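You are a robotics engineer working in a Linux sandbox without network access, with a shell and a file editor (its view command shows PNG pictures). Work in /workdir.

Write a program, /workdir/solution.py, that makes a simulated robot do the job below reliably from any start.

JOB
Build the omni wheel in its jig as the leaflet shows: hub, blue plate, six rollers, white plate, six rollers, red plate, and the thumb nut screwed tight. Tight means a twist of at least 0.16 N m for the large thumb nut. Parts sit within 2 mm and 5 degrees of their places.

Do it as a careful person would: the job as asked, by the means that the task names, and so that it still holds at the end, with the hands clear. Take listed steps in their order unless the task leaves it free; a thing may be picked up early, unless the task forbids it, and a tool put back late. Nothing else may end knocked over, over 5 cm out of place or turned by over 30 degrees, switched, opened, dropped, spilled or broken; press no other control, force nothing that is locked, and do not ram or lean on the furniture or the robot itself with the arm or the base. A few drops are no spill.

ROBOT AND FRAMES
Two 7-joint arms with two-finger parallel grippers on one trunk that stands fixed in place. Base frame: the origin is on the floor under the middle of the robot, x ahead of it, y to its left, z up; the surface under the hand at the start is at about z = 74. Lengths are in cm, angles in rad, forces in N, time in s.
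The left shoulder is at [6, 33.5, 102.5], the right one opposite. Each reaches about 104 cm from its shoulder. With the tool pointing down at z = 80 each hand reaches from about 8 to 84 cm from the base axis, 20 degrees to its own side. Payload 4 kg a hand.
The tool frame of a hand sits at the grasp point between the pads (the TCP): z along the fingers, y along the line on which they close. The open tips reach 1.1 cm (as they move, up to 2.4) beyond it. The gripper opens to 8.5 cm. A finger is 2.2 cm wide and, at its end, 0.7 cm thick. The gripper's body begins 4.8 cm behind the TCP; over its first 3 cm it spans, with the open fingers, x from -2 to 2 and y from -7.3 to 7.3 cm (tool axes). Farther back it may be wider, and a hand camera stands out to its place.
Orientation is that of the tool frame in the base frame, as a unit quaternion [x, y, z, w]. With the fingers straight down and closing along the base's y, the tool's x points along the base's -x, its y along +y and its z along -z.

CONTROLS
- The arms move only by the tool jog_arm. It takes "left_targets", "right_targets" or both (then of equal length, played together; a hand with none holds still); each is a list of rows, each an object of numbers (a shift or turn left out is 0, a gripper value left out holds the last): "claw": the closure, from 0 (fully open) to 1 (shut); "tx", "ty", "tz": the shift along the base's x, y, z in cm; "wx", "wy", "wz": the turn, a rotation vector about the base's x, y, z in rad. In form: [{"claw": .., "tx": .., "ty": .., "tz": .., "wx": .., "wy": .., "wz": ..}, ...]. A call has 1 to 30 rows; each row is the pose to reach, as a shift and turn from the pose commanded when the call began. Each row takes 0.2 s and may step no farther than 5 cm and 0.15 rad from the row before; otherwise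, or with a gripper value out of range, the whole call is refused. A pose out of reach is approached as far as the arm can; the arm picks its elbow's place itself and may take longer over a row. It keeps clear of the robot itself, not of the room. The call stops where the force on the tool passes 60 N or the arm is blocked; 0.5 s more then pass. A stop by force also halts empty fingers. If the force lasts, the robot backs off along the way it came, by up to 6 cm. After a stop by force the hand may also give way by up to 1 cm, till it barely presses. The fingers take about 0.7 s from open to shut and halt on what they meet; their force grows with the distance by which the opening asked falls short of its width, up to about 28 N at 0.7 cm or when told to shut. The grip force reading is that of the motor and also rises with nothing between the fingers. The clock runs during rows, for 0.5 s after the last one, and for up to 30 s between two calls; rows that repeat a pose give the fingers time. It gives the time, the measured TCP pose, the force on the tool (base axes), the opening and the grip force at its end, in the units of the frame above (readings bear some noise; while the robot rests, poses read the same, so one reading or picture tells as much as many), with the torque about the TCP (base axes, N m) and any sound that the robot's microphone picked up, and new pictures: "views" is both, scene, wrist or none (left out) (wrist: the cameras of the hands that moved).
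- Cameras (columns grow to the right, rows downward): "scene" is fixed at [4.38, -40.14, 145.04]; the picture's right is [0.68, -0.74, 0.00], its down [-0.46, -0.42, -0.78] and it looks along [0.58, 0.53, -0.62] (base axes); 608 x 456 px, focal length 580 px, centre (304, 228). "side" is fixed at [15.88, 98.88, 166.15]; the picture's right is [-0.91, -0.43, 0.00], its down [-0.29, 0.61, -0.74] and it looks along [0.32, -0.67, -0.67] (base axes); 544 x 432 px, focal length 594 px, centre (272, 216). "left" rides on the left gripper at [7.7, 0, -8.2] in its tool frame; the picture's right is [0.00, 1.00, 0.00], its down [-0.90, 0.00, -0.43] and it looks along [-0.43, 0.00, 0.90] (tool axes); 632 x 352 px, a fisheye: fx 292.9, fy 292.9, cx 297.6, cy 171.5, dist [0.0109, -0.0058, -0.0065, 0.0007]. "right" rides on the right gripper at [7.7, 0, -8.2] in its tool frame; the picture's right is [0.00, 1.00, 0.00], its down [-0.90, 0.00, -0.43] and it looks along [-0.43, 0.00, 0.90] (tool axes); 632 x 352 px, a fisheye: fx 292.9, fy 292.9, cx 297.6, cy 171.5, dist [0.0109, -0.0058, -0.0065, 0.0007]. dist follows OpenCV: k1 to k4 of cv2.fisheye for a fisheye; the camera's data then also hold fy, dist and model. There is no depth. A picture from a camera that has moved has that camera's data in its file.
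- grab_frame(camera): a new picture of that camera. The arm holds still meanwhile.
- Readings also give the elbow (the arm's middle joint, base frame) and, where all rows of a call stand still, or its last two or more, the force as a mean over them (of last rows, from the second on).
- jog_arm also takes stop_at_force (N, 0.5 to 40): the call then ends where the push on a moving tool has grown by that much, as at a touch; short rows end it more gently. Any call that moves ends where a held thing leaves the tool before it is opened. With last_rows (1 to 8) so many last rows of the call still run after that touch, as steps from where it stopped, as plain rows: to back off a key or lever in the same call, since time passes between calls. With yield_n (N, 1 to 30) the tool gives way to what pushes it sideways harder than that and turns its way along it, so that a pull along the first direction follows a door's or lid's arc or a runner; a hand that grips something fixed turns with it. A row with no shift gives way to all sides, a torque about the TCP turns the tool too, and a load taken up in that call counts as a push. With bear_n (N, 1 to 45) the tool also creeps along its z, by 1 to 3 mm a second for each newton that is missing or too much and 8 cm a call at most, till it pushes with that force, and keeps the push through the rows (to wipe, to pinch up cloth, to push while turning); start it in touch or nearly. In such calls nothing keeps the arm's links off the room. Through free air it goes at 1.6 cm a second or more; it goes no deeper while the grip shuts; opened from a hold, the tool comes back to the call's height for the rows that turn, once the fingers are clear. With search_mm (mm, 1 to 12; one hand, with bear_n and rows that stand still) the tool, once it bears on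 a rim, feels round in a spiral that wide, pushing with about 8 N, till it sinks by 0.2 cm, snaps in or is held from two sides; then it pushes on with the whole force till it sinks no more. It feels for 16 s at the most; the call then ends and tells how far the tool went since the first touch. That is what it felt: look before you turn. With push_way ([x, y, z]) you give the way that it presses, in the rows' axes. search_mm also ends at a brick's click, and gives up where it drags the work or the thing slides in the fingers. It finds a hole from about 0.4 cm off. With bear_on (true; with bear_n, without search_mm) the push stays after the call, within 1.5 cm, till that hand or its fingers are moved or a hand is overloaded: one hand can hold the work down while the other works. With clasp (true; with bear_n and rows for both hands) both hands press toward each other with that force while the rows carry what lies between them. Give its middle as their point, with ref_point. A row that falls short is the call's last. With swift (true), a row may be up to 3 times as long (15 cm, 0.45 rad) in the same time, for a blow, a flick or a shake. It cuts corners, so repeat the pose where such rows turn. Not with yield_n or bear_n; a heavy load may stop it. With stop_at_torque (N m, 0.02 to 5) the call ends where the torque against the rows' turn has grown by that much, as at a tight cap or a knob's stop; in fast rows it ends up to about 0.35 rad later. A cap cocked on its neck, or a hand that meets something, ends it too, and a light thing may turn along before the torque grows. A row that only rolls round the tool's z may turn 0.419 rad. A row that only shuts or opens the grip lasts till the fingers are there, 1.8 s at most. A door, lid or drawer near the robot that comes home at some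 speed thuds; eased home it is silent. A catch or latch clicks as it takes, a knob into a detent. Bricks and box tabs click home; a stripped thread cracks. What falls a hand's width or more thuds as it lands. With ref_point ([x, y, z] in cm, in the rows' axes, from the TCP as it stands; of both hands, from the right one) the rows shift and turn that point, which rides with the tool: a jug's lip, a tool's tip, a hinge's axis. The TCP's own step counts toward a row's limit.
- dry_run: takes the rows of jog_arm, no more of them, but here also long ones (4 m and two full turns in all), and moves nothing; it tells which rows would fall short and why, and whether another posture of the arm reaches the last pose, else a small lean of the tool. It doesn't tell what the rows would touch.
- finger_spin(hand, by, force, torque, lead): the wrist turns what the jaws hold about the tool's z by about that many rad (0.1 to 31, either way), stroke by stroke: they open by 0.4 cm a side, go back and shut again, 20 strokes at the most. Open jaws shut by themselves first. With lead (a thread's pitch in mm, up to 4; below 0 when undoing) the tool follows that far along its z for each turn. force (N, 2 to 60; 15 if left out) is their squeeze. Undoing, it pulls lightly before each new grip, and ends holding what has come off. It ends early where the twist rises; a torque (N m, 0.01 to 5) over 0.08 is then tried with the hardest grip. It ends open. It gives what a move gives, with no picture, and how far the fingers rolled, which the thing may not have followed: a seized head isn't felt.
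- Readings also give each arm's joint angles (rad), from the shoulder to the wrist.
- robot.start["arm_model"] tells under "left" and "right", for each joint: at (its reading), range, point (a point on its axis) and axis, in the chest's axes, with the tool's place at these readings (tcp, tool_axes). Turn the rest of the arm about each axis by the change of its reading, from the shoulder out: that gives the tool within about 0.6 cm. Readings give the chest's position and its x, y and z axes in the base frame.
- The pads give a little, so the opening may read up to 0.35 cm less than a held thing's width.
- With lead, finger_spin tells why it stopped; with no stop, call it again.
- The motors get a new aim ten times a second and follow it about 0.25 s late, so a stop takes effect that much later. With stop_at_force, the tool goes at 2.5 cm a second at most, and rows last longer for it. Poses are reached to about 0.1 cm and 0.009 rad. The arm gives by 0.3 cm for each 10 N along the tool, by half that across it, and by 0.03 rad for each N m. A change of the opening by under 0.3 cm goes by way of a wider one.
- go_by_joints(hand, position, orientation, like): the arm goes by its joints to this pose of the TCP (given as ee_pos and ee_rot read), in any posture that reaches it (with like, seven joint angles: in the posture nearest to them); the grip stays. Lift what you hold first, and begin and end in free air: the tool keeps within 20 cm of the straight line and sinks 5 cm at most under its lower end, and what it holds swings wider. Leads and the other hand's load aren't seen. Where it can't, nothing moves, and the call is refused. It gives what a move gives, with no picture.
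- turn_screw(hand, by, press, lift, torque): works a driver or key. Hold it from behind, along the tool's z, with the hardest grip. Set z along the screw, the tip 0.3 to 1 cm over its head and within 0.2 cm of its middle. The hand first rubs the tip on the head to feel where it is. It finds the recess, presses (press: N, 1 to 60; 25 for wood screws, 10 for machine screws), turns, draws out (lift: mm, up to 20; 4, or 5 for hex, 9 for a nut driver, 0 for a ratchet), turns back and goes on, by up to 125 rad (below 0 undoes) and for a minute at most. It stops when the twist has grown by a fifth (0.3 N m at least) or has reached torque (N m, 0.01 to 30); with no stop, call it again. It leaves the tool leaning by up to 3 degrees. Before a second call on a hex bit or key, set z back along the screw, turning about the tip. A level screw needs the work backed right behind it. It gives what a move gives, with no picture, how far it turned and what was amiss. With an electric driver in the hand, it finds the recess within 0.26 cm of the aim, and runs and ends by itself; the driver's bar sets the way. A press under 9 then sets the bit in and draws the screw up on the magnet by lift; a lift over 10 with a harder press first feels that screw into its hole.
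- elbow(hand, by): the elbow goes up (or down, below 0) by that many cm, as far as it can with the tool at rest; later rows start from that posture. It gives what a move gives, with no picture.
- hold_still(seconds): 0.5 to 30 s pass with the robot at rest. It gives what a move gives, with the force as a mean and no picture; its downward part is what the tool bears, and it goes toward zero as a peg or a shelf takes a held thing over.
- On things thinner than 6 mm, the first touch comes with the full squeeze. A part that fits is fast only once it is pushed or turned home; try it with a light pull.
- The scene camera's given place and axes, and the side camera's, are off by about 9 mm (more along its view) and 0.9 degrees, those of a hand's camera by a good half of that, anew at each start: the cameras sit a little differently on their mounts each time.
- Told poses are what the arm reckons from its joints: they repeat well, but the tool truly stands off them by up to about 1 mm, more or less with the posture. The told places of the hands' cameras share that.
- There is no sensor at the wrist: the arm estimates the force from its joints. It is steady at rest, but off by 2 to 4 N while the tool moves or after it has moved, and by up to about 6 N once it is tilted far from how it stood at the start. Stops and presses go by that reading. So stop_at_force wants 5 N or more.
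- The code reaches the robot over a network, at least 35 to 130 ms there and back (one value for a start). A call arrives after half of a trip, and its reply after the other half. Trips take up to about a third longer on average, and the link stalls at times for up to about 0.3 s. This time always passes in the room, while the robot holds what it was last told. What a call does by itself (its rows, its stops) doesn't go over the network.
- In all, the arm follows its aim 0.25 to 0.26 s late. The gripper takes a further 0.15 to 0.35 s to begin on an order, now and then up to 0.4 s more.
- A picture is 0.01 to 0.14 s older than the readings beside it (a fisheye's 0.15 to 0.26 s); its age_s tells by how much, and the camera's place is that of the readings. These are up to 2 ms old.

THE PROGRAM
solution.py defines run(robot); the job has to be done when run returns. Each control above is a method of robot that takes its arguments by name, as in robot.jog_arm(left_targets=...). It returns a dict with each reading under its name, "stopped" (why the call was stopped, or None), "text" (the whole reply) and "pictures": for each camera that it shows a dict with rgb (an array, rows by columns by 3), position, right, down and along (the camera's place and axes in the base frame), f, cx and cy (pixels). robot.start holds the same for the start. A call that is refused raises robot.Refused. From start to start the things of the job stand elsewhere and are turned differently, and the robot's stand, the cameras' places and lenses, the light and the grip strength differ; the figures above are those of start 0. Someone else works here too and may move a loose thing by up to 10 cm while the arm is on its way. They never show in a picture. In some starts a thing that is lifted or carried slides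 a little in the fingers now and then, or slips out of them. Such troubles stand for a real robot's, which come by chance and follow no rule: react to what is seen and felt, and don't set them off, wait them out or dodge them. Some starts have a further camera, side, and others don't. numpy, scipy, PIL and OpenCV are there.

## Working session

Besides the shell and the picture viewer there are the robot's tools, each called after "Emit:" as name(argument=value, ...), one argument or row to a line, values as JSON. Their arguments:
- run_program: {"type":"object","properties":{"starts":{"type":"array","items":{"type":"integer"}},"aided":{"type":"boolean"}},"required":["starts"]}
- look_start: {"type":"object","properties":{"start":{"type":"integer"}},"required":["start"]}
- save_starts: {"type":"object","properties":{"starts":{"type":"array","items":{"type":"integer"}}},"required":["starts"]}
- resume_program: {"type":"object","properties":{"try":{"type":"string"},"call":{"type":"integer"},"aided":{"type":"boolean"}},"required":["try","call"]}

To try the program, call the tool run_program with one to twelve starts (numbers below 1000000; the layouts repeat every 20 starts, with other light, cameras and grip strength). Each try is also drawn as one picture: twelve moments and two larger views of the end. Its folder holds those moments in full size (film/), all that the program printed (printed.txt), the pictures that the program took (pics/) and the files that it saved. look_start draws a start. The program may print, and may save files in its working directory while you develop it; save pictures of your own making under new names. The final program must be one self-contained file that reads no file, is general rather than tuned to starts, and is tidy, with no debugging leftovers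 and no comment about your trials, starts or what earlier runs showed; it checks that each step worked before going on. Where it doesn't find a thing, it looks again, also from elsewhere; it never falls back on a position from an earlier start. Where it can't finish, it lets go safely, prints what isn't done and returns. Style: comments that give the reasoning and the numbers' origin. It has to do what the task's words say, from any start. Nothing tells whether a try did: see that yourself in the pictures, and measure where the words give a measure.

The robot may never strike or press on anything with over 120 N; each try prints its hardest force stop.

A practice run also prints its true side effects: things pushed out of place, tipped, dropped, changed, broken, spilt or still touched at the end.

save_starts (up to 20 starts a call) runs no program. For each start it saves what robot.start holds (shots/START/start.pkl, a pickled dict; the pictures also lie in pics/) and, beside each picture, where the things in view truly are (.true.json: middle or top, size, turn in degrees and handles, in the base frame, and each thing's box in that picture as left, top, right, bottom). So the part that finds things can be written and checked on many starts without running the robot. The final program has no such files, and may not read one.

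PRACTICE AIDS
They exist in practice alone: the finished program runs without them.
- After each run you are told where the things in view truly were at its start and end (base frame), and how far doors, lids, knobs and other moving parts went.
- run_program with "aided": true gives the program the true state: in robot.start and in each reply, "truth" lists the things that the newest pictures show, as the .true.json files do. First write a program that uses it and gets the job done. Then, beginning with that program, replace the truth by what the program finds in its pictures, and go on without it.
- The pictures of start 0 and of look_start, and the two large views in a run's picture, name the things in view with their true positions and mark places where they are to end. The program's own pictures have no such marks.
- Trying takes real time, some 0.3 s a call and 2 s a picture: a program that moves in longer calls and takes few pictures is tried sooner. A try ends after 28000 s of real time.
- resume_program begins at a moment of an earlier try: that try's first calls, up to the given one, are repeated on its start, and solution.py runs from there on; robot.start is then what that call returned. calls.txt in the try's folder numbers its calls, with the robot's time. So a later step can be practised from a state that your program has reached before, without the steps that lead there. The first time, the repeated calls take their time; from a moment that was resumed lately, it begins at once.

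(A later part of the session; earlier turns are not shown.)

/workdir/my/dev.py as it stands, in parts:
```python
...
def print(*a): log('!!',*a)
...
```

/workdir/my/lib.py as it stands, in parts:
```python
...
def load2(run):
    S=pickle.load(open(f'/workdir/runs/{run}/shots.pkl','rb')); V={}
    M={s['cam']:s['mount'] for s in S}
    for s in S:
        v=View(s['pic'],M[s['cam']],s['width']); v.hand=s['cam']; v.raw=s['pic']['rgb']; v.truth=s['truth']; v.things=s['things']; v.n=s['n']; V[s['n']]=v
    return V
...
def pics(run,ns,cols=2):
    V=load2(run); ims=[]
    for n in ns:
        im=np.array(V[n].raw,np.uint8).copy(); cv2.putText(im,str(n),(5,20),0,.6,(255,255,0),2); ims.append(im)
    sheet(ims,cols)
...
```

```bash
cd /workdir; head -c 29000 src/70_job.py
```

```text
# ---------------------------------------------------------------- the job

# From this far behind a grip the camera sees the part 15 cm away, at 0.5 mm a pixel.
HOVER = 4.0
# The fingers open by this much to let go: enough to clear the part, too little to meet its neighbours.
LET_GO = 0.8
# The twist asked for is 0.16 N m; a third more covers the error of the arm's estimate.
TIGHT = 0.22
# Prices only rank plans. Taking a part twice costs as much as leaning the tool by 0.75 rad.
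REGRIP = 15
# Places of the right and the left hand from which their pictures overlap on the table.
SURVEY_SPOTS = ((38, -38), (58, -28), (44, -12)), ((38, 38), (62, 36), (62, 8), (38, 5))


class Job:
    def __init__(self, robot):
        self.robot, self.bench = robot, Bench()
        self.hands = [Hand(robot, "right"), Hand(robot, "left")]
        self.hand = self.hands[0]
        # Each survey has the cameras turned another way, and so sees what the last one missed.
        self.survey_rolls = cycle((0.4, 1.5, 5.2, 2.8))
        self.tight = self.straight = False

    # ---- planning

    def cheapest(self, hand, poses, openings, but=(), limit=np.inf):
        """The price and the best of some tool poses: in reach, upright, with room
        around the gripper and little turning. What the tool is lined up with is kept."""
        def effort(T):
            lean = tilt_of(T @ DOWN)
            turning = abs(hand.roll(T) - hand.roll(hand.aim))
            return 2 * (lean > 0.04) + 10 * lean * (1 + lean) + 0.3 * turning + 3 * (not hand.lined_up(T))

        envelope = np.vstack([Fingers(width).envelope() for width in openings])
        best = np.inf, None
        for price, T in sorted(((effort(T), T) for T in poses if hand.reaches(T)), key=itemgetter(0)):
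            if price >= min(best[0], limit):
                break
            points = apply(T, envelope)
            if points[:, 2].min() > TABLE + 0.1:
                crowding = next((extra for margin, extra in ((0, np.inf), (0.3, 4), (0.8, 1.5), (1.5, 0.5))
                                 if self.bench.covers(points, margin, but)), 0)
                best = min(best, (price + crowding, T), key=itemgetter(0))
        return best

    def plan_seat(self, hand, part, hold):
        """The price and the tool pose for putting a part that is held so in the wheel."""
        how = HANDLING[part.shape]
        goals = [seat @ twin @ inv(hold) for seat in self.bench.seats(part) for twin in how.twins]
        goals = [T for T in goals if tilt_of(T @ DOWN) < how.seat_lean and not end_on(part, hold)]
        if part.shape is NUT:
            # Amid the last joint's range there is room for the first turn on the thread.
            goals = [T for T in goals if abs(hand.roll(T) - np.pi) < 0.35]
        wheel = [self.bench.jig, *(plate for plate in self.bench.plates if plate.seated)]
        return self.cheapest(hand, goals, [how.width + 0.3], [part, *wheel])

    def plan_rest(self, hand, part, hold):
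        """The price and the tool pose for setting a part down on the table, on its side only as a last resort."""
        spot, plans = self.bench.free_spot(part), []
        for rank, tilt in enumerate(HANDLING[part.shape].rests):
            rests = [pose(turn=angle * hold[1, :3]) for angle in {tilt, -tilt}]
            goals = [spot @ turn @ rise(-lowest(part.shape, rest)) @ rest @ inv(hold)
                     for rest in rests for turn in turns(12)]
            price, goal = self.cheapest(hand, goals, widths(part, hold), [part])
            plans.append((price + REGRIP * (rank + 3 * (tilt > 1)), goal))
        return min(plans, key=itemgetter(0))

    def plan_grip(self, part, for_seat):
        """The hand, its pose and the hold for a grip with which the part can also be put down:
        in its seat or, at the price of a second grip, on the table."""
        best = (np.inf,)
        for (extra, hold, grips), hand in product(ways_to_hold(part), self.hands):
            extra += 0.1 * norm(part.middle - hand.shoulder) + 0.5 * (hand is not self.hand)
            limit = best[0] - extra - 3   # putting it down costs at least 3
            price, grip = self.cheapest(hand, grips if limit > 0 else [], widths(part, hold), [part], limit)
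            price += extra
            if for_seat and price < best[0]:
                best = min(best, (price + self.plan_seat(hand, part, hold)[0], hand, grip, hold), key=itemgetter(0))
            price += REGRIP
            if price < best[0]:
                best = min(best, (price + self.plan_rest(hand, part, hold)[0], hand, grip, hold), key=itemgetter(0))
        if best[0] == np.inf:
            # Rollers are all alike, so one that is hemmed in can wait till the others are gone.
            self.bench.rollers.sort(key=lambda roller: roller is part)
            part.lost = part is self.bench.unseated()[0]
            raise Trouble("no hand can get at it")
        return best[1:]

    # ---- moving and looking about

    def use(self, hand):
        """One hand works at a time; the other waits at its side of the table."""
        if hand is not self.hand:
            self.travel(self.hand.home)
            self.hand = hand

    def travel(self, goal, width=None):
        """Go over what is in the way, no higher than needed, so that a part that slips doesn't fall far."""
        hand = self.hand
        points = np.vstack([Fingers(hand.width).envelope(), Fingers(width or hand.width).envelope()])
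        if hand.load:
            points = np.vstack([points, apply(hand.hold, body(hand.load.shape))])
        pace = 2.0 if hand.load else 4.0   # for each row, which makes 10 or 20 cm a second
        stops = [hand.aim, *hand.way(hand.aim, goal, pace)]
        sweeps = [np.vstack([apply(T, points) for T in (A, *hand.way(A, B, 1.5))]) for A, B in pairwise(stops)]
        shifts = [self.bench.shift_to_clear(sweep, [hand.load]) for sweep in sweeps]
        stops = [pose(max(pair, key=norm)) @ T for T, pair in zip(stops, pairwise([shifts[0], *shifts, shifts[-1]]))]
        up, down = rise(shifts[0][2]) @ hand.aim, rise(shifts[-1][2]) @ goal
        across = [T for A, B in pairwise([up, *stops, down]) if norm(A - B) > 0.01 for T in hand.way(A, B, 1.1 * pace)]
        stopped = hand.play(hand.way(hand.aim, up, 1.5) + across + hand.way(down, goal, 1.2) + [goal] * 2, width)
        if stopped or norm(hand.tool - goal) > 1:
            hand.failed.append(goal)
            raise Trouble(stopped or "the arm fell short")

    def survey(self):
        """Pictures of the whole table. The fingers show at several openings, which calibrates the cameras."""
        views, turn = [], next(self.survey_rolls)
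        for hand, spots in zip(self.hands, SURVEY_SPOTS):
            self.use(hand)
            own = []
            for (x, y), width in zip(spots, (FULL_OPENING, 6.0, 3.0, FULL_OPENING)):
                place = np.array([x, y, TABLE + 28])
                self.travel(tool_pose(place, heading(place - hand.shoulder) + hand.sign * turn), width)
                own.append(hand.look())
            if hand.mount_share < 0.8:
                hand.mount, hand.mount_share = max((hand.mount, hand.mount_share), calibrate(own), key=itemgetter(1))
            for view in own:
                view.mount = hand.mount
            views += own
        self.bench.take_stock(views)
        return views

    def look_around(self, point):
        """Pictures of a spot from three sides, with the tips 17 cm over the table."""
        self.use(min(self.hands, key=lambda hand: norm(point - hand.shoulder) + 15 * (hand is not self.hand)))
        hand, views = self.hand, []
        out = unit((point - hand.shoulder) * (1, 1, 0))
        place = np.r_[point[:2], TABLE + 18] - out * max(0, norm((point - hand.shoulder)[:2]) - 66)
        for turn in sorted((0.3, 2.4, 4.5), reverse=bool(hand.roll(hand.aim) > 2.4)):
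            poses = [tool_pose(place - back * out, heading(out) + hand.sign * turn) for back in (0, 4, 8, 12)]
            goal = next((T for T in poses if self.cheapest(hand, [T], [FULL_OPENING])[0] < np.inf), None)
            if goal is not None:
                self.travel(goal, FULL_OPENING)
                views.append(hand.look())
        return views

    def search(self, part):
        """Look for a lost part around its last place and, unless that leaves no doubt, on the whole table."""
        bench, best = self.bench, NOTHING
        if part.place is not None and not part.racked:
            views = self.look_around(part.middle)
            if views:
                best = bench.spot_fallen(part, views, part.middle[[0, 0, 1, 1]] + (-16, 16, -16, 16))
        for _ in range(2):
            if best[1] < SURE:
                views = self.survey()
                if not part.lost:
                    return
                best = max(best, bench.spot_fallen(part, views, bench.area()), key=itemgetter(1))
        if not bench.update(part, *best):
            raise Trouble("it was not found")
        part.racked = False

    # ---- taking a part

    def sight(self, part, for_seat):
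        """Bring a hand over a part and find it afresh, for it may have been moved. Gives the grip and the hold."""
        hand, grip, hold = self.plan_grip(part, for_seat)
        for _ in range(4):
            self.use(hand)
            opening, views = widths(part, hold)[1], []
            if not part.racked:
                # A second picture, from the side, tells the height.
                sides = [grip @ pose((x, y, -HOVER - 3)) for x in (0, 4) for y in (7, -7)]
                side = self.cheapest(hand, sides, [opening])[1]
                if side is not None:
                    self.travel(side, opening)
                    views.append(hand.look())
            self.travel(grip @ rise(-HOVER), opening)
            if not self.bench.refine(part, [hand.look(), *views]):
                break
            hand, grip, hold = self.plan_grip(part, for_seat)
            if hand is self.hand and hand.lined_up(grip) and widths(part, hold)[1] == opening:
                return grip, hold
        raise part.miss("it is not where it was")

    def enter_notches(self, grip):
        """Feed the fingers into a plate's notches, which leave them half a millimetre a side; where
        they catch on the corners, try beside. Wide open fingers are shorter, so the tool dips for it."""
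        hand, opening, inside = self.hand, self.hand.width, 2 * Plate.STEP - 0.5
        dip = Fingers.reach(2 * Plate.NOTCH) - Fingers.reach(inside)
        for x in either_way(0.07, 0.14):
            if hand.move(grip @ level(x, 0, dip), step=0.3, stop_at_force=TOUCH):
                return False
            hand.settle(hand.aim)
            hand.play([hand.aim] * 3, inside)
            if hand.width < inside + 0.2:
                return not hand.move(hand.aim @ rise(-dip))
            hand.open(opening)
        return False

    def grasp(self, part, grip, width):
        """Go down to a grip and shut; if the width isn't the part's, open and come back."""
        hand = self.hand
        hover, opening = hand.aim, hand.width
        if (not hand.move(grip @ rise(-2.5), grip, step=0.45, stop_at_force=TOUCH)
                and (part not in self.bench.plates or self.enter_notches(grip))
                and not hand.shut() and abs(hand.width - width) < 0.35):
            return
        hand.open(opening)
        hand.move(hover, step=1.5)
        raise part.miss("the grip missed")

    def pick(self, part, for_seat):
        grip, hold = self.sight(part, for_seat)
        self.grasp(part, grip, widths(part, hold)[0])
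        hand = self.hand
        # The pads centre the part between them; the other ways it stays where it was.
        hand.hold = pose((inv(hand.tool) @ grip)[:3, 3] * (1, 0, 1)) @ hold
        hand.load, part.racked = part, False

    # ---- putting it down

    def release(self, opening):
        self.hand.open(opening)
        self.hand.move(self.hand.aim @ rise(-HOVER), step=1.0)

    def set_down(self):
        """Lower the held part till it touches, and let go."""
        hand, part = self.hand, self.hand.load
        hand.move(rise(TABLE - 0.6 - lowest(part.shape, part.place)) @ hand.aim, step=0.15, stop_at_force=TOUCH)
        self.release(widths(part, hand.hold)[1])

    def set_aside(self):
        goal = self.plan_rest(self.hand, self.hand.load, self.hand.hold)[1]
        if goal is not None:
            self.travel(rise(1.2) @ goal)
        self.set_down()

    def look_at_load(self):
        """One picture tells how the part sits in the fingers, where it may have slid, and
        where its base is; errors of the camera's pose cancel between the two."""
        hand, part = self.hand, self.hand.load
        view = hand.look()
        guesses = [view.tool @ level(x, 0, 0) @ hand.hold for x in either_way(0.25, 0.5, 0.75)]
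        place, share = self.bench.measure(part, [view], guesses, HELD[part.shape], [NARROW])
        if share < SURE:
            slid = self.bench.measure(part, [view], slides(part.shape, hand.hold, view), HELD[part.shape])
            if slid[1] > share + 0.2:   # the best of so many poses fits a little better by chance
                place, share = slid
        if share > MET:
            hand.hold, part.place = inv(view.tool) @ place, place
        self.bench.refine_base(part, [view])
        return share > MET

    def insert(self, goal):
        """Lower the held part into its seat, aiming finely 2 mm over the rim. Tells whether it got past that."""
        hand, shape = self.hand, self.hand.load.shape
        lead = HANDLING[shape].lead
        entry = rise(lead + 0.2) @ goal
        if hand.move(entry, step=0.4, stop_at_force=TOUCH):
            return False
        hand.settle(entry)
        if shape is NUT:
            self.start_thread(goal)
            return True
        return self.lay_roller(goal, lead) if shape is ROLLER else self.join_hexagons(goal, lead)

    def lay_roller(self, goal, lead):
        """The tips stop on the plate, with the barrel in its pocket and the pins just over their slots."""
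        hand = self.hand
        short = self.bench.top_plate().place[2, 3] - apply(goal, Fingers(hand.width).envelope())[:, 2].min()
        hand.move(rise(short) @ goal, step=0.1, stop_at_force=TOUCH)
        return (hand.tool - goal)[2, 3] < max(short + 0.18, lead - 0.15)

    def join_hexagons(self, goal, lead):
        """Creep over the rim, then slide home. Heights are known to 3 mm."""
        hand = self.hand
        for _ in range(3):
            if (hand.tool - goal)[2, 3] > lead - 0.3:
                hand.move(rise(lead - 0.45) @ goal, step=0.08, stop_at_force=TOUCH)
            if (hand.tool - goal)[2, 3] < lead - 0.3:
                hand.move(rise(-0.1) @ goal, step=0.25, stop_at_force=TOUCH + 1.5)   # the flats rub
            if (hand.tool - goal)[2, 3] < 0.3:
                break
            # The hexagons have 0.3 mm of play, less than the arm's error: feel for the way in.
            hand.play([hand.aim] * 3, bear_n=10, search_mm=2.5, push_way=[0, 0, -1])
            goal = level(*(hand.tool - goal)[:2, 3], 0) @ goal
        return (hand.tool - goal)[2, 3] < lead - 0.3

    def start_thread(self, goal):
        """Bear lightly on the stud and give the nut a third of a turn about its own axis,
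        wherever it sits in the fingers, so that it stays on when they let go."""
        hand = self.hand
        hand.move(rise(-0.3) @ goal, step=0.08, stop_at_force=TOUCH)
        nut = hand.aim @ hand.hold
        hand.play([nut @ level(0, 0, -0.12 * k, -2.2 * k) @ inv(hand.hold) for k in np.linspace(0.05, 1, 20)])

    def check(self, part):
        """See that a part lies in its seat."""
        bench, views = self.bench, [self.hand.look()]
        bench.refine_base(part, views)
        guesses = [bench.nearest_seat(part), levelled(part.place)]
        if part.shape is ROLLER:
            # With one end on its pocket's rim a roller leans by 15 degrees, yet looks much like a seated one.
            guesses += [guesses[0] @ rise(0.45) @ pitch(lean) for lean in (0.26, -0.26)]
        seen = bench.update(part, *bench.measure(part, views, guesses, SEATED[part.shape], [NARROW]))
        part.seated = seen and bench.in_seat(part)
        if not part.seated:
            part.lost = True
            raise Trouble("it does not show in its seat")

    def seat(self):
        """Put the held part in the wheel, or aside if this grip doesn't allow that. Later tries go a little
        to either side along the tool's x, which one picture can mistake for a change of height."""
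        hand, part = self.hand, self.hand.load
        goal = self.plan_seat(hand, part, hand.hold)[1]
        # Against the white plate a held roller measures 0.4 mm short of its place along that x.
        bias = 0.04 * (part.shape is ROLLER and self.bench.top_plate().shape is WHITE)
        for tries, x in enumerate(-bias - np.array([0, *either_way(0.08, 0.16)])):
            if goal is None:
                break
            self.travel(rise(HANDLING[part.shape].lead + 1.3) @ goal)
            sure = self.look_at_load() or tries > 0
            goal = self.plan_seat(hand, part, hand.hold)[1]
            if sure and goal is not None and hand.lined_up(goal) and self.insert(goal @ level(x, 0, 0)):
                self.release(hand.width + LET_GO)
                self.check(part)
                return
        self.set_aside()

    # ---- the nut

    def nut_grip(self):
        """The tool over the seated nut, amid the last joint's range, with the tips at the disc's underside."""
        place = self.bench.nut.place[:3, 3] + (Fingers.reach(2 * NUT.RIM) - NUT.DISC) * UP
        return tool_pose(place, heading(place - self.hand.shoulder) + np.pi)

    def tighten(self):
        """Screw the nut on till it shows down on the plate and has twice stood the twist there."""
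        hand, bench, nut, how = self.hand, self.bench, self.bench.nut, HANDLING[NUT]
        plate, proofs = bench.top_plate(), 0
        self.travel(self.nut_grip() @ rise(-HOVER), how.width + LET_GO)
        for _ in range(8):
            hand.move(self.nut_grip(), step=0.45, stop_at_force=TOUCH)
            # The thread measures 1.5 mm a turn, so the stud takes about five; look after every two.
            reply = hand.read(self.robot.finger_spin(hand=hand.side, by=12, lead=1.5, torque=TIGHT))
            hand.unwind()
            if not bench.refine(nut, [hand.look()]) or not bench.in_seat(nut):
                nut.seated, nut.lost = False, True
                raise Trouble("the nut does not show on the stud")
            down = (nut.place - plate.place)[2, 3] < NUT.HIGH + 0.25
            proofs += down and "rose to the torque" in (reply["stopped"] or "")
            if proofs == 2:
                self.tight = True
                return
        raise Trouble("the nut does not get tight")

    def straighten(self):
        """Tightening drags the wheel through the hexagons' play, up to 5 degrees, which is 4 mm
        at the rollers. Turn it back by the nut; that takes far less twist than would undo it."""
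        hand, bench, how = self.hand, self.bench, HANDLING[NUT]
        self.travel(self.nut_grip() @ rise(-HOVER), how.width + LET_GO)
        for allowed in (0.012, 0.02, 0.035):   # 0.6, 1 and 1.8 mm at the rollers
            views = [hand.look()]
            if not (bench.refine(bench.top_plate(), views) and bench.refine(bench.nut, views)):
                raise Trouble("the wheel does not show")
            twist = bench.twist()
            if abs(twist) < allowed:
                self.straight = True
                return
            self.grasp(bench.nut, self.nut_grip(), how.width)
            hand.play([hand.aim @ spin(k * twist) for k in np.linspace(0.1, 1, 10)], stop_at_torque=TIGHT)
            self.release(how.width + LET_GO)
        self.tight = False
        raise Trouble("the nut may have turned without the wheel")

    # ---- the whole

    def step(self):
        """Do the next thing that is due, whatever state the last step left."""
        bench, nut, load = self.bench, self.bench.nut, self.hand.load
        due = next(iter(bench.unseated()), None)
        if self.tight:
            self.straighten()
        elif due is None:
            self.tighten()
        elif load is due:
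            self.seat()
        elif load:
            self.set_aside()
        elif due.lost:
            self.search(due)
            due.seated = bench.in_seat(due)   # it may have fallen right in
        elif nut.lost and nut.place is not None:
            self.search(nut)
        elif not nut.lost and apart(nut.place, bench.jig.place) < 9.5:
            # The wheel, 6.3 cm in radius, and the fingers around it would cover the nut.
            self.pick(nut, for_seat=nut is due)
        else:
            self.pick(due, for_seat=True)

    def attempt(self, task, action, *arguments):
        """A mishap, a refused call or a computation that breaks down only costs this try."""
        try:
            action(*arguments)
        except (Trouble, self.robot.Refused, ValueError, cv2.error) as trouble:
            print(f"{task}: {trouble}")

    def build(self):
        for hand in self.hands:
            self.attempt("unfolding", hand.unfold)
        for _ in range(4):
            if any(thing.lost for thing in self.bench.things):
                self.attempt("looking", self.survey)
        if self.bench.jig.lost:
            print("The jig was not found.")
            return
        tries = Counter()
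        # A part takes two steps, up to six where it has to be gripped anew; the rest are for mishaps.
        while self.undone() and tries[self.undone()[0]] < 16:
            tries[self.undone()[0]] += 1
            self.attempt(self.undone()[0], self.step)

    def withdraw(self):
        for put_down in (self.set_aside, self.set_down):
            if self.hand.load:
                self.attempt("letting go", put_down)
        self.attempt("withdrawing", self.travel, self.hand.home)

    def undone(self):
        return ([part.name for part in self.bench.unseated()]
                + ["tightening"] * (not self.tight) + ["straightening"] * (not self.straight))


def run(robot):
    job = Job(robot)
    try:
        job.build()
    finally:
        job.withdraw()
        print("Not done: " + ", ".join(job.undone()) if job.undone() else "The wheel is built and its nut is tight.")
```

```bash
cd /workdir; tail -c +29001 src/70_job.py; cat my/stress.py
```

```text
# ---- stress: deliberate drops and misplaced rollers
undo=lambda j:None
RNG=[]; DROPPED=Counter()
_seat=Job.seat
def seat(self):
    if not RNG: RNG.append(np.random.default_rng(int(abs(self.hands[0].mount[:3,3]).sum()*1e6)))
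    h=self.hand; p=h.load; rng=RNG[0]
    if not DROPPED[p] and rng.random()<(.12 if p.shape is ROLLER else .25 if p.shape is not NUT else .5):
        DROPPED[p]+=1; play=h.play
        def drop(poses,width=None,**o):
            del h.play; k=int(rng.integers(2,max(3,len(poses)-2))); play(poses[:k]); log('DROP',p.name,k,len(poses),P(p.place))
            h.robot.jog_arm(**{h.side+'_targets':[dict(claw=1-(h.width+.5)/FULL_OPENING)]*2})
            play([h.aim]*3,0); play([h.aim]*3,0); return play(poses[k:])
        h.play=drop
    try: return _seat(self)
    finally: h.__dict__.pop('play',None)
Job.seat=seat
_ins=Job.insert
def insert(self,goal):
    p=self.hand.load
    if p.shape is ROLLER and not DROPPED[p] and RNG[0].random()<.12:
        DROPPED[p]+=1; log('SKEW',p.name); _ins(self,goal@level(RNG[0].choice([-.15,.15]),0,0)); return True
    return _ins(self,goal)
Job.insert=insert
```

```bash
cd /workdir; sed -n 1,400p runs/014_start90/log.txt | cut -c1-220 | awk '$1>=190' | head -120; cat my/lib.py; cat my/dev.py
```

```text
[17] spot leaflet True 0.99 (76.34,-6.44,74.53) y-4.3 t0.2 
[17] spot jig True 0.88 (54.42,-4.94,74.44) y89.8 t0.1 
[17] spot rack True 0.91 (54.30,-27.30,76.29) y105.2 t0.1 
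[17] spot blue plate True 0.77 (48.19,11.98,77.05) y1.8 t0.3 err(-1,-0,0) tt0
[17] spot white plate True 0.91 (42.67,24.24,78.50) y24.4 t0.1 err(-1,-1,1) tt0
[17] spot red plate True 0.93 (60.17,17.28,76.94) y24.4 t0.4 err(-0,-0,1) tt0
[17] spot tray True 0.89 (51.12,20.59,75.02) y114.3 t0.0 
[17] spot thumb nut True 0.80 (64.81,-1.37,75.37) y-0.1 t3.1 
[17] spot hub True 0.70 (53.78,1.08,76.33) y-55.0 t97.2 err(-0,-1,0) tt98
[17] survey [np.float64(0.96), np.float64(0.94)]
[17] == ['hub'] 31s
[22] refine hub 0.73 (53.77,1.20,76.47) y-97.1 t97.7 err(-1,0,1) tt98
[22] grip right lean29 roll2.3 hold(-3.27,0.00,3.17)
[24] width 2.21
[24] == ['hub'] 65s
[25] DROP hub 11 21 (45.05,-2.77,75.73) y-138.6 t49.4
[27] !! hub: it slipped out of the fingers
[27] == ['hub'] 71s
[33] spot_fallen hub True 0.68 (43.58,-1.48,75.94) y18.9 t101.4 err(0,-0,-1) tt102
[33] check hub False 0.68 (-24.5,111.1,14.0)mm(-85.9,53.8,-3.6) err(122,-63,23) tt102 twist0.0
[33] == ['hub'] 86s
[38] refine hub 0.77 (43.55,-1.43,76.12) y18.0 t102.0 err(0,-0,1) tt102
[38] grip right lean40 roll2.5 hold(-3.09,0.00,3.56)
[40] width 2.21
[40] == ['hub'] 133s
[42]    > jog_arm stopped in row 12 (right hand): FORCE
[44] aside (40.99,-7.56,80.29) y-29.7 t61.9
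[44] == ['hub'] 144s
[48] refine hub 0.78 (36.31,-4.85,74.07) y-150.7 t0.5 err(-1,-1,1) tt0
[52] refine hub 0.81 (36.25,-4.83,74.09) y-150.5 t0.2 err(-1,-0,1) tt0
[52] grip right lean0 roll0.8 hold(-0.00,-0.00,4.97)
[54] width 1.87
[54] == ['hub'] 161s
[56] held 0.45 (0.1,0.2,-0.4) (-0.5,0.4,-0.0) err(-1,1,2) tt0 base 0.92
[57] settle (0.1,-0.1,-0.4)a(0.0,0.0,0.0)
[59] insert True (-0.3,-0.3,0.7) lean1
[62] check hub True 0.76 (-0.1,-0.4,0.9)mm(0.1,-0.1,-0.3) err(-1,1,0) tt0 twist0.0
[62] == ['blue plate'] 174s
[66] refine blue plate 0.98 (48.25,12.05,77.06) y1.9 t0.0 err(-1,1,1) tt0
[66] grip right lean0 roll0.3 hold(-0.00,-0.00,1.07)
[71] settle (-0.2,-0.3,-0.4)a(0.0,0.0,0.0) (-0.1,-0.3,-0.2)a(0.1,0.2,0.2) (-0.1,-0.3,-0.3)a(0.2,0.4,0.4) (0.2,0.2,-0.4)a(0.2,0.5,0.6)
[74] width 5.47
[74] == ['blue plate'] 191s
[76] held 0.95 (-1.2,-0.0,-0.1) (-0.2,0.2,-0.2) err(0,1,1) tt0 base 0.37
[86] settle (-0.0,0.3,-0.5)a(0.0,0.0,0.0) (0.1,0.4,-0.2)a(0.0,-0.2,0.3) (0.1,0.4,-0.3)a(-0.0,-0.4,0.4) (0.8,-0.9,0.6)a(-0.1,-0.7,0.6) (-0.0,0.7,0.4)a(-0.5,-0.1,0.2) (-0.3,-0.5,0.1)a(-0.5,-0.6,0.0) (0.1,0.6,0.2)a(-0.3,-0.
[88] insert True (-0.0,0.0,0.3) lean0
[91] check blue plate True 0.96 (-0.3,-0.3,0.3)mm(0.0,-0.0,-0.3) err(-1,-0,0) tt0 twist0.0
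[91] == ['roller 1'] 215s
[93] refine roller 1 0.85 (62.57,-31.28,76.25) y106.3 t0.0 err(-0,0,0) tt90
[93] grip right lean0 roll1.3 hold(-0.00,0.00,1.86)
[95] width 2.11
[95] == ['roller 1'] 224s
[97] held 0.85 (0.1,-0.1,-0.9) (-0.0,-0.2,0.1) err(-1,1,1) tt90 base 0.97
[99] settle (-0.2,-0.1,-0.4)a(0.0,0.0,0.0) (-0.1,-0.1,-0.3)a(0.1,0.1,0.2)
[100] insert True (-0.0,0.2,9.5) lean0
[103] check roller 1 True 0.85 (-0.0,-0.2,0.3)mm(-0.0,-0.3,-0.6) err(0,1,0) tt90 twist-0.2
[103] == ['roller 2'] 237s
[105] refine roller 2 0.87 (58.16,-32.55,76.25) y106.6 t0.0 err(-0,-1,0) tt90
[105] grip right lean0 roll1.3 hold(-0.00,0.00,1.86)
[107] width 2.11
[107] == ['roller 2'] 246s
[109] held 0.91 (0.9,-0.1,-0.5) (-0.0,-0.3,0.4) err(-1,1,1) tt90 base 0.99
[112] settle (-0.4,0.0,0.5)a(0.0,0.0,0.0) (0.1,0.3,-0.4)a(0.2,-0.0,-0.3) (0.2,0.1,-0.4)a(0.1,-0.2,-0.0)
[113] insert True (0.1,0.0,9.2) lean0
[116] check roller 2 True 0.85 (0.0,-0.4,0.1)mm(0.0,-0.2,1.0) err(0,1,1) tt90 twist-0.2
[116] == ['roller 3'] 259s
[118] refine roller 3 0.87 (53.72,-33.69,76.25) y106.8 t0.0 err(0,0,0) tt90
[118] grip right lean0 roll1.3 hold(-0.00,0.00,1.86)
[120] width 2.11
[120] == ['roller 3'] 268s
[123] held 0.80 (-0.0,-0.1,-0.8) (-0.0,-0.3,0.4) err(-1,0,1) tt90 base 0.99
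[129] settle (0.0,-0.3,0.5)a(0.0,0.0,0.0) (0.1,-0.2,0.6)a(-0.0,0.2,-0.3) (0.2,-0.3,-0.8)a(-0.1,0.3,-0.7) (0.3,-0.2,-0.6)a(-0.3,0.4,-0.2) (-0.8,0.0,0.3)a(-0.5,0.5,0.2) (-0.1,0.0,0.1)a(-0.0,0.5,-0.0)
[130] insert True (0.1,0.3,9.4) lean0
[133] check roller 3 True 0.88 (0.2,-0.6,0.5)mm(-0.0,-0.4,0.1) err(-0,1,1) tt90 twist-0.3
[133] == ['roller 4'] 286s
[135] refine roller 4 0.88 (49.29,-34.95,76.25) y106.0 t0.0 err(-0,1,0) tt90
[135] grip right lean0 roll1.3 hold(-0.00,0.00,1.86)
[137] width 2.11
[137] == ['roller 4'] 295s
[139] held 0.91 (0.1,-0.1,-0.9) (-0.0,-0.4,0.3) err(0,1,1) tt90 base 0.95
[141] settle (0.1,1.2,0.0)a(0.0,0.0,0.0) (0.1,0.1,0.3)a(-0.0,-0.7,-0.0)
[142] insert True (0.6,-0.3,8.6) lean0
[145] check roller 4 True 0.90 (0.3,-0.1,0.3)mm(-0.0,-0.1,0.2) err(-1,0,1) tt90 twist-0.3
[145] == ['roller 5'] 308s
[147] refine roller 5 0.92 (60.99,-25.51,76.25) y104.5 t0.0 err(-0,-0,0) tt90
[147] grip right lean0 roll1.5 hold(-0.00,0.00,1.86)
[149] width 2.11
[149] == ['roller 5'] 317s
[151] held 0.85 (0.4,-0.1,-1.3) (0.0,-0.5,-0.7) err(-1,1,2) tt90 base 0.93
[157] settle (0.4,0.1,0.2)a(0.0,0.0,0.0) (0.3,0.1,0.1)a(-0.3,-0.0,-0.1) (0.3,0.1,0.1)a(-0.5,-0.1,-0.1) (-0.8,0.2,0.3)a(-0.7,-0.1,-0.2) (0.5,-0.1,0.3)a(-0.2,-0.2,-0.3) (0.3,-0.1,0.1)a(-0.6,-0.1,-0.5)
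[158] insert True (-0.4,0.1,9.2) lean0
[161] check roller 5 True 0.90 (-0.2,-0.5,0.1)mm(-0.0,-0.3,0.4) err(0,0,1) tt90 twist-0.3
[161] == ['roller 6'] 332s
[163] refine roller 6 0.85 (56.60,-26.72,76.25) y106.8 t0.0 err(-0,-0,0) tt90
[163] grip right lean0 roll1.4 hold(-0.00,0.00,1.86)
[165] width 2.11
[165] == ['roller 6'] 341s
[167] held 0.94 (0.2,-0.1,-0.6) (-0.0,-0.3,0.8) err(0,1,1) tt90 base 0.97
[169] settle (-0.2,-0.1,-0.3)a(0.0,0.0,0.0) (-0.1,-0.1,-0.1)a(0.1,0.1,0.2)
[170] insert True (-0.3,-0.1,9.0) lean0
[173] check roller 6 True 0.85 (-0.2,0.1,0.2)mm(-0.0,-0.1,-0.4) err(-1,0,1) tt90 twist-0.3
[173] == ['white plate'] 354s
[178] refine white plate 0.99 (42.67,24.34,78.46) y24.4 t0.0 err(-1,0,1) tt0
[182] refine white plate 0.99 (42.72,24.32,78.47) y24.3 t0.0 err(-1,0,1) tt0
[182] grip left lean0 roll1.2 hold(-0.00,-0.00,0.57)
[191] settle (-0.3,-0.4,-0.1)a(0.0,0.0,0.0) (-0.2,-0.4,0.1)a(0.2,0.3,0.1) (0.1,0.7,0.1)a(0.3,0.5,0.1) (-0.0,0.7,0.1)a(0.3,0.1,0.0) (-0.4,-0.4,0.4)a(0.3,-0.3,-0.0) (-0.3,-0.3,0.4)a(0.6,-0.0,-0.2) (1.1,0.2,0.1)a(0.8,0.2,-0
[194] width 5.52
[194] == ['white plate'] 383s
[195] DROP white plate 6 23 (46.35,15.15,80.08) y-43.3 t0.5
[197] !! white plate: it slipped out of the fingers
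[197] == ['white plate'] 388s
[203] spot_fallen white plate True 0.99 (45.38,16.25,78.24) y-44.8 t8.0 err(-0,1,0) tt8
[203] check white plate False 0.99 (-185.5,136.6,-9.9)mm(-2.1,-7.7,-14.4) err(89,-209,10) tt8 twist-0.3
[203] == ['white plate'] 402s
[207] refine white plate 0.99 (45.33,16.26,78.26) y-44.8 t8.0 err(-1,1,1) tt8
[207] grip left lean5 roll5.3 hold(0.00,0.00,0.57)
[211] settle (-0.4,0.3,0.3)a(0.0,0.0,0.0) (0.4,-0.1,0.0)a(0.3,-0.2,-0.2) (0.2,-0.2,0.2)a(0.1,-0.1,-0.2)
[214] width 6.77
[216] !! white plate: the grip missed
[216] == ['white plate'] 424s
import glob,pickle
for f in sorted(glob.glob('/workdir/src/*.py')): exec(compile(open(f).read(),f,'exec'))
np.set_printoptions(suppress=True,precision=3,linewidth=170)
def load(run):
    S=pickle.load(open(f'/workdir/runs/{run}/shots.pkl','rb')); V=[]
    for s in S:
        v=View(s['pic'],TOLD_MOUNT,s['read'][s['cam']+'_grip_width']); v.tag=s['tag']; v.hand=s['cam']; v.raw=s['pic']['rgb']; V.append(v)
    return V
def calib(V):
    for h in ('left','right'):
        m,sh=calibrate([v for v in V if v.hand==h and v.tag=='jig'])
        for v in V:
            if v.hand==h: v.mount=m
    return V
def crop(v,uv,size=500,pad=12,pts=None):
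    m=(uv.min(0)+uv.max(0))/2; h=(uv.max(0)-uv.min(0)).max()/2+pad; s=size/2/h
    A=np.array([[s,0,size/2-s*m[0]],[0,s,size/2-s*m[1]]]); im=cv2.warpAffine(np.clip(getattr(v,'raw',v.rgb),0,255).astype(np.uint8),A,(size,size),flags=cv2.INTER_CUBIC)
    for u in (uv if pts is None else pts)@A[:,:2].T+A[:,2]: cv2.circle(im,tuple(np.round(u*16).astype(int)),16,(0,255,0),-1,cv2.LINE_AA,4)
    return im
def sheet(ims,cols,out='/workdir/my/a.png'):
    ims=list(ims)
    while len(ims)%cols: ims.append(ims[0]*0)
    cv2.imwrite(out,np.vstack([np.hstack(ims[r*cols:r*cols+cols]) for r in range(len(ims)//cols)])[...,::-1])
STS=(0,2,4,5,6,10,11,13,15,18)
def load2(run):
    S=pickle.load(open(f'/workdir/runs/{run}/shots.pkl','rb')); V={}
    M={s['cam']:s['mount'] for s in S}
    for s in S:
        v=View(s['pic'],M[s['cam']],s['width']); v.hand=s['cam']; v.raw=s['pic']['rgb']; v.truth=s['truth']; v.things=s['things']; v.n=s['n']; V[s['n']]=v
    return V
def P(T): return f'{T[:3,3].round(2)} y{np.degrees(yaw_of(T)):.1f} t{np.degrees(tilt_of(T)):.1f}'
def D(T): return f'{(10*T[:3,3]).round(2)}mm {np.degrees(turn_of(T)).round(1)}'
def pics(run,ns,cols=2):
    V=load2(run); ims=[]
    for n in ns:
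        im=np.array(V[n].raw,np.uint8).copy(); cv2.putText(im,str(n),(5,20),0,.6,(255,255,0),2); ims.append(im)
    sheet(ims,cols)
def job_at(run,n=None):
    """A Job with the beliefs that the run had at picture n."""
    S=pickle.load(open(f'/workdir/runs/{run}/shots.pkl','rb')); s=S[-1] if n is None else [q for q in S if q['n']==n][0]
    class R: start=pickle.load(open(f"/workdir/shots/{int(run.split('start')[1])%20}/start.pkl",'rb'))
    j=Job(R)
    for t,q in zip(j.bench.things,s['things']): _,t.place,t.lost,t.racked,t.seated=q
    for h in j.hands: h.aim=h.tool=h.home
    return j
def scatter(sets,xr,yr,size=420):
    im=np.full((size,size,3),255,np.uint8)
    f=lambda x,y:(int((x-xr[0])/(xr[1]-xr[0])*(size-1)),int((yr[1]-y)/(yr[1]-yr[0])*(size-1)))
    for x in np.linspace(*xr,6): cv2.line(im,f(x,yr[0]),f(x,yr[1]),(210,)*3); cv2.putText(im,f'{x:.3g}',np.add(f(x,yr[0]),(2,-3)),0,.35,(0,0,0))
    for y in np.linspace(*yr,6): cv2.line(im,f(xr[0],y),f(xr[1],y),(210,)*3); cv2.putText(im,f'{y:.3g}',np.add(f(xr[0],y),(2,11)),0,.35,(0,0,0))
    for X,Y,c in sets:
        for x,y in zip(X,Y): cv2.circle(im,f(x,y),2,c,-1)
    return im

# ---- development only
import pickle, time
np.set_printoptions(suppress=True, precision=2, linewidth=200)
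LOG=open('log.txt','w'); SHOTS=[]; NCALL=[0]; TRUTH={}; JOB=[]; NOW=[0]
def log(*a):
    _print(f'[{NCALL[0]}]',*[f'{x:.2f}' if isinstance(x,(float,np.floating)) else x for x in a],file=LOG,flush=True)
import builtins; _print=builtins.print
def print(*a): log('!!',*a)
def V3(v,f='.2f'): return '('+','.join(format(x,f) for x in v)+')'
def P(T): return f'{V3(T[:3,3])} y{np.degrees(yaw_of(T)):.1f} t{np.degrees(tilt_of(T)):.1f}' if T is not None else None
def D(T): return f'{V3(10*T[:3,3],".1f")}mm{V3(np.degrees(turn_of(T)),".1f")}'
class Spy:
    def __init__(s,r): s.r=r; s.start=r.start; s.Refused=r.Refused
    def __getattr__(s,n):
        f=getattr(s.r,n)
        def g(**k):
            NCALL[0]+=1; r=f(**k); NOW[0]=r.get('time_s',NOW[0])
            if 'truth' in r: TRUTH['now']=r['truth']
            keys=('time_s','left_','right_','chest','left joints allow','right joints allow')
            t=' '.join(l for l in r['text'].split('\n') if not l.startswith(keys)).split('; the commanded')[0].replace('the force on the tool changed by as much as was asked','FORCE')
            if n!='grab_frame' and t.strip(): log('   >',n,t[:300])
            return r
        return g
def look(self):
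    pic=self.robot.grab_frame(camera=self.side)["pictures"][self.side]; v=View(pic,self.mount,self.width); v.n=NCALL[0]
    SHOTS.append(dict(n=NCALL[0],cam=self.side,pic=pic,width=self.width,mount=self.mount,truth=TRUTH.get('now'),hold=self.hold,load=self.load and self.load.name,
       things=[(t.name,t.place,t.lost,t.racked,t.seated) for t in JOB[0].bench.things]))
    return v
Hand.look=look
NAMES={'hub':'hex hub','blu':'lower plate','whi':'middle plate','red':'upper plate','rol':'roller'}
def terr(t,T=None):
    T=t.place if T is None else T
    c=[q for q in TRUTH.get('now') or [] if q['name']==NAMES.get(t.name[:3])]
    if not c or T is None: return ''
    m=apply(T,(0,0,3.2 if t.shape is HUB else -getattr(t.shape,'thick',0)/2)); q=min(c,key=lambda q:norm(m-q['centre']))
    return f"err{V3(10*(m-q['centre']),'.0f')} tt{q['tilt']}"
def hook(cls,name,after=None,before=None):
    f=getattr(cls,name,None)
    if f is None: return
    def g(self,*a,**k):
        b=before(self,*a,**k) if before else None
        r=f(self,*a,**k)
        if after: after(self,r,b,*a,**k)
        return r
    setattr(cls,name,g)
LAST={}
hook(Job,'__init__',lambda s,*a:JOB.append(s))
hook(Job,'step',before=lambda s:log('==',s.undone()[:1],f'{NOW[0]:.0f}s'))
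hook(Job,'survey',lambda s,*a:log('survey',[round(h.mount_share,2) for h in s.hands]))
hook(Bench,'measure',lambda s,r,b,t,*a,**k:LAST.__setitem__(t,r))
hook(Bench,'update',lambda s,r,b,t,p,sh,*a:LAST.__setitem__(t,(p,sh)))
for _n in ('spot','spot_fallen'): hook(Bench,_n,lambda s,r,b,t,*a,n=_n:log(n,t.name,r[1]>MET,float(r[1]),P(r[0]),terr(t,r[0])))
hook(Bench,'refine',lambda s,r,b,t,v:log('refine',t.name,LAST[t][1],P(LAST[t][0]),terr(t)))
hook(Job,'sight',lambda s,r,*a:log('grip',s.hand.side,f'lean{np.degrees(tilt_of(r[0]@DOWN)):.0f} roll{s.hand.roll(r[0]):.1f} hold{V3(r[1][:3,3])}'))
hook(Hand,'shut',lambda s,*a:log('width',s.width))
SET=[]
hook(Hand,'read',lambda s,*a,**k:SET.append((s.tool,s.aim)))
def _s0(s,g,*a): SET.clear(); SET.append((s.tool,s.aim))
hook(Hand,'settle',lambda s,r,b,g,*a:log('settle',*[V3(10*(T-g)[:3,3],'.1f')+'a'+V3(10*(A-g)[:3,3],'.1f') for T,A in SET]),_s0)
hook(Job,'look_at_load',lambda s,r,b:log('held',LAST[s.hand.load][1],V3(10*(s.hand.hold-b)[:3,3],'.1f'),V3(np.degrees(turn_of(s.hand.hold@inv(b))),'.1f'),terr(s.hand.load),'base',LAST[s.bench.base_of(s.hand.load)][1]),lambda s:s.hand.hold)
hook(Job,'insert',lambda s,r,b,g:log('insert',r,V3(10*(s.hand.tool-g)[:3,3],'.1f'),f'lean{np.degrees(tilt_of(g@DOWN)):.0f}'))
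def _chk(s,r,b,t):
    seat=min((q@w for q in s.seats(t) for w in turns(2 if t.shape is ROLLER else 12)),key=lambda T:norm(T-LAST[t][0]))
    log('check',t.name,r,LAST[t][1],D(inv(seat)@LAST[t][0]),terr(t,seat),f'twist{np.degrees(s.twist()):.1f}')
hook(Bench,'in_seat',_chk)
hook(Job,'set_aside',lambda s,*a:log('aside',P(s.hand.tool@DOWN)))
def undo(j):
    h=j.hand; j.travel(j.nut_grip()@rise(-HOVER),3.95); j.grasp(j.bench.nut,j.nut_grip(),3.15); M=[]
    for k in range(30):
        r=h.read(h.robot.jog_arm(**{h.side+'_targets':[dict(wz=.03)]})); M.append(r[h.side+'_moment'][2])
    M=np.reshape(M,(-1,3)).mean(1); log('undo',M[-2:].mean()-M)
    h.read(h.robot.finger_spin(hand=h.side,by=3,lead=1.5,torque=.22)); h.unwind(); j.straighten(); j.withdraw()
_run=run
def run(robot):
    t=time.process_time()
    try:
        _run(Spy(robot))
        if 'truth' in robot.start and JOB[0].straight: undo(JOB[0])
    finally:
        pickle.dump(SHOTS,open('shots.pkl','wb')); log('cpu',time.process_time()-t,'pics',len(SHOTS))
```

```bash
cd /workdir; cat src/50_hand.py; ls; ls -dt tries/* 2>/dev/null | head -12
```

```text
# ------------------------------------------------------------------ hands

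DOWN = np.diag([-1.0, 1, -1, 1])
FULL_OPENING = 8.53   # as the gripper reads it
# The force reading errs by up to 4 N in motion; this much is a sure touch that harms nothing.
TOUCH = 6.5


class Trouble(Exception):
    """A step did not go as planned; it may be tried again."""


def tool_pose(place, yaw, lean=(0, 0, 0)):
    """The tool pointing down, turned by yaw and then leant by a rotation vector."""
    return pose(place, lean) @ spin(yaw) @ DOWN


def yaw_and_lean(T):
    lean = swing(-UP, T[:3, 2])
    return yaw_of(pose(turn=-lean) @ T @ DOWN), lean


class Hand:
    """One arm with its gripper and camera. tool is its measured pose and aim the commanded
    one; load is the part in the fingers and hold that part's pose in the tool's frame."""
    # The lengths of the arm's model; the reach leaves the elbow a little bent.
    UPPER_ARM, FOREARM, WRIST, REACH = 42.1, 31.4, 30.95, 72.5

    def __init__(self, robot, side):
        self.robot, self.side = robot, side
        self.sign = 1 if side == "left" else -1
        self.shoulder = np.add(robot.start["chest position"], robot.start["arm_model"][side]["point"][1])
        # Home is 28 cm over the table and far enough out to leave the middle to the other arm.
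        self.home = tool_pose((38, 38 * self.sign, 102), 0.5 * self.sign)
        self.mount, self.mount_share = TOLD_MOUNT, 0.0
        self.load = self.hold = None
        self.failed = []
        self.read(robot.start)

    def read(self, reply, aim=None):
        """Take in a reply. The commanded pose isn't told: it is followed from the
        rows, and taken from the measured one wherever a call ended otherwise."""
        turn = Rotation.from_quat(reply[self.side + "_ee_rot"]).as_rotvec()
        self.tool = pose(reply[self.side + "_ee_pos"], turn)
        self.width = reply[self.side + "_grip_width"]
        self.last_joint = reply[self.side + "_joint angles"][6]
        followed = aim is not None and not reply["stopped"] and norm((aim - self.tool)[:3, 3]) < 0.15
        self.aim = aim if followed else self.tool
        if self.load:
            self.load.place = self.tool @ self.hold
            if self.width < widths(self.load, self.hold)[0] - 0.6:   # the pads give by 0.35 at most
                self.load.lost, self.load = True, None
                raise Trouble("it slipped out of the fingers")
        return reply

    def arm(self, T):
        """From the shoulder to the wrist."""
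        return apply(T, (0, 0, -self.WRIST)) - self.shoulder

    def wrist_joints(self, T):
        """The last three joints with the elbow straight up. The last one, the roll, is
        counted from 0 to 2 pi: its range ends where the camera faces the shoulder."""
        arm = self.arm(T)
        far = norm(arm)
        cosine = (far ** 2 + self.FOREARM ** 2 - self.UPPER_ARM ** 2) / (2 * far * self.FOREARM)
        forearm = spin(heading(arm)) @ pitch(np.arccos(np.clip(cosine, -1, 1)) - np.arcsin(arm[2] / far))
        R = forearm[:3, :3].T @ T[:3, :3]
        return (np.arctan2(R[1, 2], -R[2, 2]), np.arccos(R[0, 2]),
                self.sign * np.arctan2(-R[0, 1], -R[0, 0]) % (2 * np.pi))

    def roll(self, T):
        return self.wrist_joints(T)[2]

    def reaches(self, T):
        """Is the wrist in reach, ahead of the trunk, not straight and well within the model's ranges?"""
        arm = self.arm(T)
        if not 28 < norm(arm) < self.REACH or arm[0] < 16 or any(norm(T - failed) < 0.4 for failed in self.failed):
            return False
        swivel, bend, rolled = self.wrist_joints(T)
        return abs(swivel) < 1.6 and 0.4 < bend < 1.95 and 0.15 < rolled < 2 * np.pi - 0.5

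    def lined_up(self, T):
        """Is the tool turned like T, and over it or behind it?"""
        off = inv(self.aim) @ T
        return np.trace(off) > 3.96 and min(apart(self.aim, T), norm(off[:2, 3])) < 1.2 and off[2, 3] < 8

    def way(self, A, B, step):
        """Poses from A to B that keep under a row's 0.15 rad and within the last joint's range."""
        (yaw, lean), (last_yaw, last_lean) = yaw_and_lean(A), yaw_and_lean(B)
        turn = self.sign * (self.roll(B) - self.roll(A)) + heading(self.arm(B)) - heading(self.arm(A))
        turn += wrap(last_yaw - yaw - turn)
        shift, tip = (B - A)[:3, 3], last_lean - lean
        count = int(max(norm(shift) / step, np.hypot(turn, norm(tip)) / 0.12)) + 1
        return [tool_pose(A[:3, 3] + k * shift, yaw + k * turn, lean + k * tip)
                for k in np.arange(1, count + 1) / count]

    def play(self, poses, width=None, **options):
        """Go through poses, one a row; tells why that stopped, if it did."""
        claw = {} if width is None else {"claw": float(np.clip(1 - width / FULL_OPENING, 0, 1))}
        for start in range(0, len(poses), 24):
            batch = poses[start:start + 24]
            steps = [np.r_[(T - self.aim)[:3, 3], turn_of(T @ inv(self.aim))].tolist() for T in batch]
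            rows = [dict(zip(("tx", "ty", "tz", "wx", "wy", "wz"), step), **claw) for step in steps]
            reply = self.read(self.robot.jog_arm(**{self.side + "_targets": rows}, **options), batch[-1])
            if reply["stopped"]:
                return reply["stopped"]
        return None

    def move(self, *goals, step=3.5, **options):
        """Go straight through some goals; two more rows let the arm come to rest."""
        poses = [T for A, B in zip((self.aim, *goals), goals) for T in self.way(A, B, step)]
        return self.play(poses + poses[-1:] * 2, **options)

    def settle(self, goal):
        """The arm stops up to a millimetre beside its aim. Nudge the aim till the miss
        across the tool is a third of that, content with a little less at each try."""
        for allowed in np.linspace(0.025, 0.06, 10):
            miss = (goal - self.tool)[:3, 3]
            if norm(miss * (1, 1, 0.3)) < allowed:
                break
            self.play([pose(0.6 * miss) @ self.aim])
        self.aim = goal

    def shut(self):
        """The tips advance as the fingers shut, so that is guarded like a move. A call also
        ends where the first pad to touch pushes the part away; only a second stop counts."""
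        return all(self.play([self.aim] * 3, 0, stop_at_force=3 * TOUCH) for _ in range(2))

    def open(self, width):
        """A call ends where something leaves the fingers, so it may take two."""
        self.load = None
        if self.play([self.aim] * 3, width):
            self.play([self.aim] * 3, width)

    def unwind(self):
        """Roll to the middle of the last joint's range."""
        angles = np.linspace(0, -self.sign * self.last_joint, int(abs(self.last_joint) / 0.14) + 2)
        self.play([self.aim @ spin(angle) for angle in (*angles[1:], angles[-1], angles[-1])])

    def look(self):
        return View(self.robot.grab_frame(camera=self.side)["pictures"][self.side], self.mount, self.width)

    def unfold(self):
        """Go home in the posture that reaches() is about: elbow up and out, wrist bent down."""
        like = [-0.15 * self.sign, 0.1, 0.0, 1.9, 0.0, 1.15, 2.7]
        self.read(self.robot.go_by_joints(hand=self.side, position=self.home[:3, 3].tolist(), like=like,
                                          orientation=Rotation.from_matrix(self.home[:3, :3]).as_quat().tolist()))


__pycache__
my
pics
runs
shots
solution.py
src
src_011b
start0
```

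```bash
cd /workdir; awk -F'[][]' '$2>=203' runs/014_start90/log.txt | cut -c1-200; cd my; python -c "
from lib import *
V=load2('014_start90'); print([n for n in V if n>196]); pics('014_start90',[205,207,218,220,222,224])"
```

```text
[203] spot_fallen white plate True 0.99 (45.38,16.25,78.24) y-44.8 t8.0 err(-0,1,0) tt8
[203] check white plate False 0.99 (-185.5,136.6,-9.9)mm(-2.1,-7.7,-14.4) err(89,-209,10) tt8 twist-0.3
[203] == ['white plate'] 402s
[207] refine white plate 0.99 (45.33,16.26,78.26) y-44.8 t8.0 err(-1,1,1) tt8
[207] grip left lean5 roll5.3 hold(0.00,0.00,0.57)
[211] settle (-0.4,0.3,0.3)a(0.0,0.0,0.0) (0.4,-0.1,0.0)a(0.3,-0.2,-0.2) (0.2,-0.2,0.2)a(0.1,-0.1,-0.2)
[214] width 6.77
[216] !! white plate: the grip missed
[216] == ['white plate'] 424s
[222] spot_fallen white plate True 0.89 (46.37,-2.74,85.64) y3.6 t33.3 err(-0,-184,77) tt7
[222] check white plate False 0.89 (-81.0,21.3,64.1)mm(32.2,8.4,1.8) err(82,-212,11) tt7 twist-0.3
[222] == ['white plate'] 437s
[224] refine white plate 0.16 (46.32,-3.22,86.01) y2.1 t27.1 err(-0,-184,77) tt7
[224] !! white plate: it is not where it was
[224] == ['white plate'] 467s
[230] spot_fallen white plate True 0.84 (54.50,-4.88,76.83) y29.5 t0.2 err(83,-212,-13) tt7
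[230] check white plate False 0.84 (0.8,0.2,-23.9)mm(-0.2,-0.0,-0.1) err(82,-212,11) tt7 twist-0.3
[230] == ['white plate'] 480s
[230] !! white plate: no hand can get at it
[230] == ['white plate'] 480s
[236] spot_fallen white plate True 0.87 (54.47,-4.86,76.85) y29.5 t0.2 err(83,-212,-13) tt7
[236] check white plate False 0.87 (0.5,0.5,-23.8)mm(-0.2,-0.1,-0.1) err(82,-212,11) tt7 twist-0.3
[236] == ['white plate'] 499s
[236] !! white plate: no hand can get at it
[236] == ['white plate'] 499s
[242] spot_fallen white plate True 0.86 (54.46,-4.87,76.84) y29.5 t0.2 err(83,-212,-13) tt7
[242] check white plate False 0.86 (0.5,0.5,-23.8)mm(-0.2,-0.1,-0.1) err(82,-212,11) tt7 twist-0.3
[242] == ['white plate'] 512s
[242] !! white plate: no hand can get at it
[242] == ['white plate'] 512s
[248] spot_fallen white plate True 0.85 (54.45,-4.91,76.82) y29.5 t0.3 err(83,-212,-13) tt7
[248] check white plate False 0.85 (0.1,0.1,-24.0)mm(-0.3,-0.2,-0.1) err(82,-212,11) tt7 twist-0.3
[248] == ['white plate'] 526s
[248] !! white plate: no hand can get at it
[248] == ['white plate'] 526s
[254] spot_fallen white plate True 0.87 (54.38,-4.92,76.84) y29.4 t0.2 err(82,-212,-13) tt7
[254] check white plate False 0.87 (-0.5,0.4,-23.8)mm(-0.2,-0.1,-0.1) err(82,-212,11) tt7 twist-0.3
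[254] == ['white plate'] 539s
[254] !! white plate: no hand can get at it
[256] !! Not done: white plate, roller 7, roller 8, roller 9, roller 10, roller 11, roller 12, red plate, thumb nut, tightening, straightening
[256] cpu 148.21 pics 70
[199, 201, 203, 205, 207, 218, 220, 222, 224, 226, 228, 230, 232, 234, 236, 238, 240, 242, 244, 246, 248, 250, 252, 254]
```

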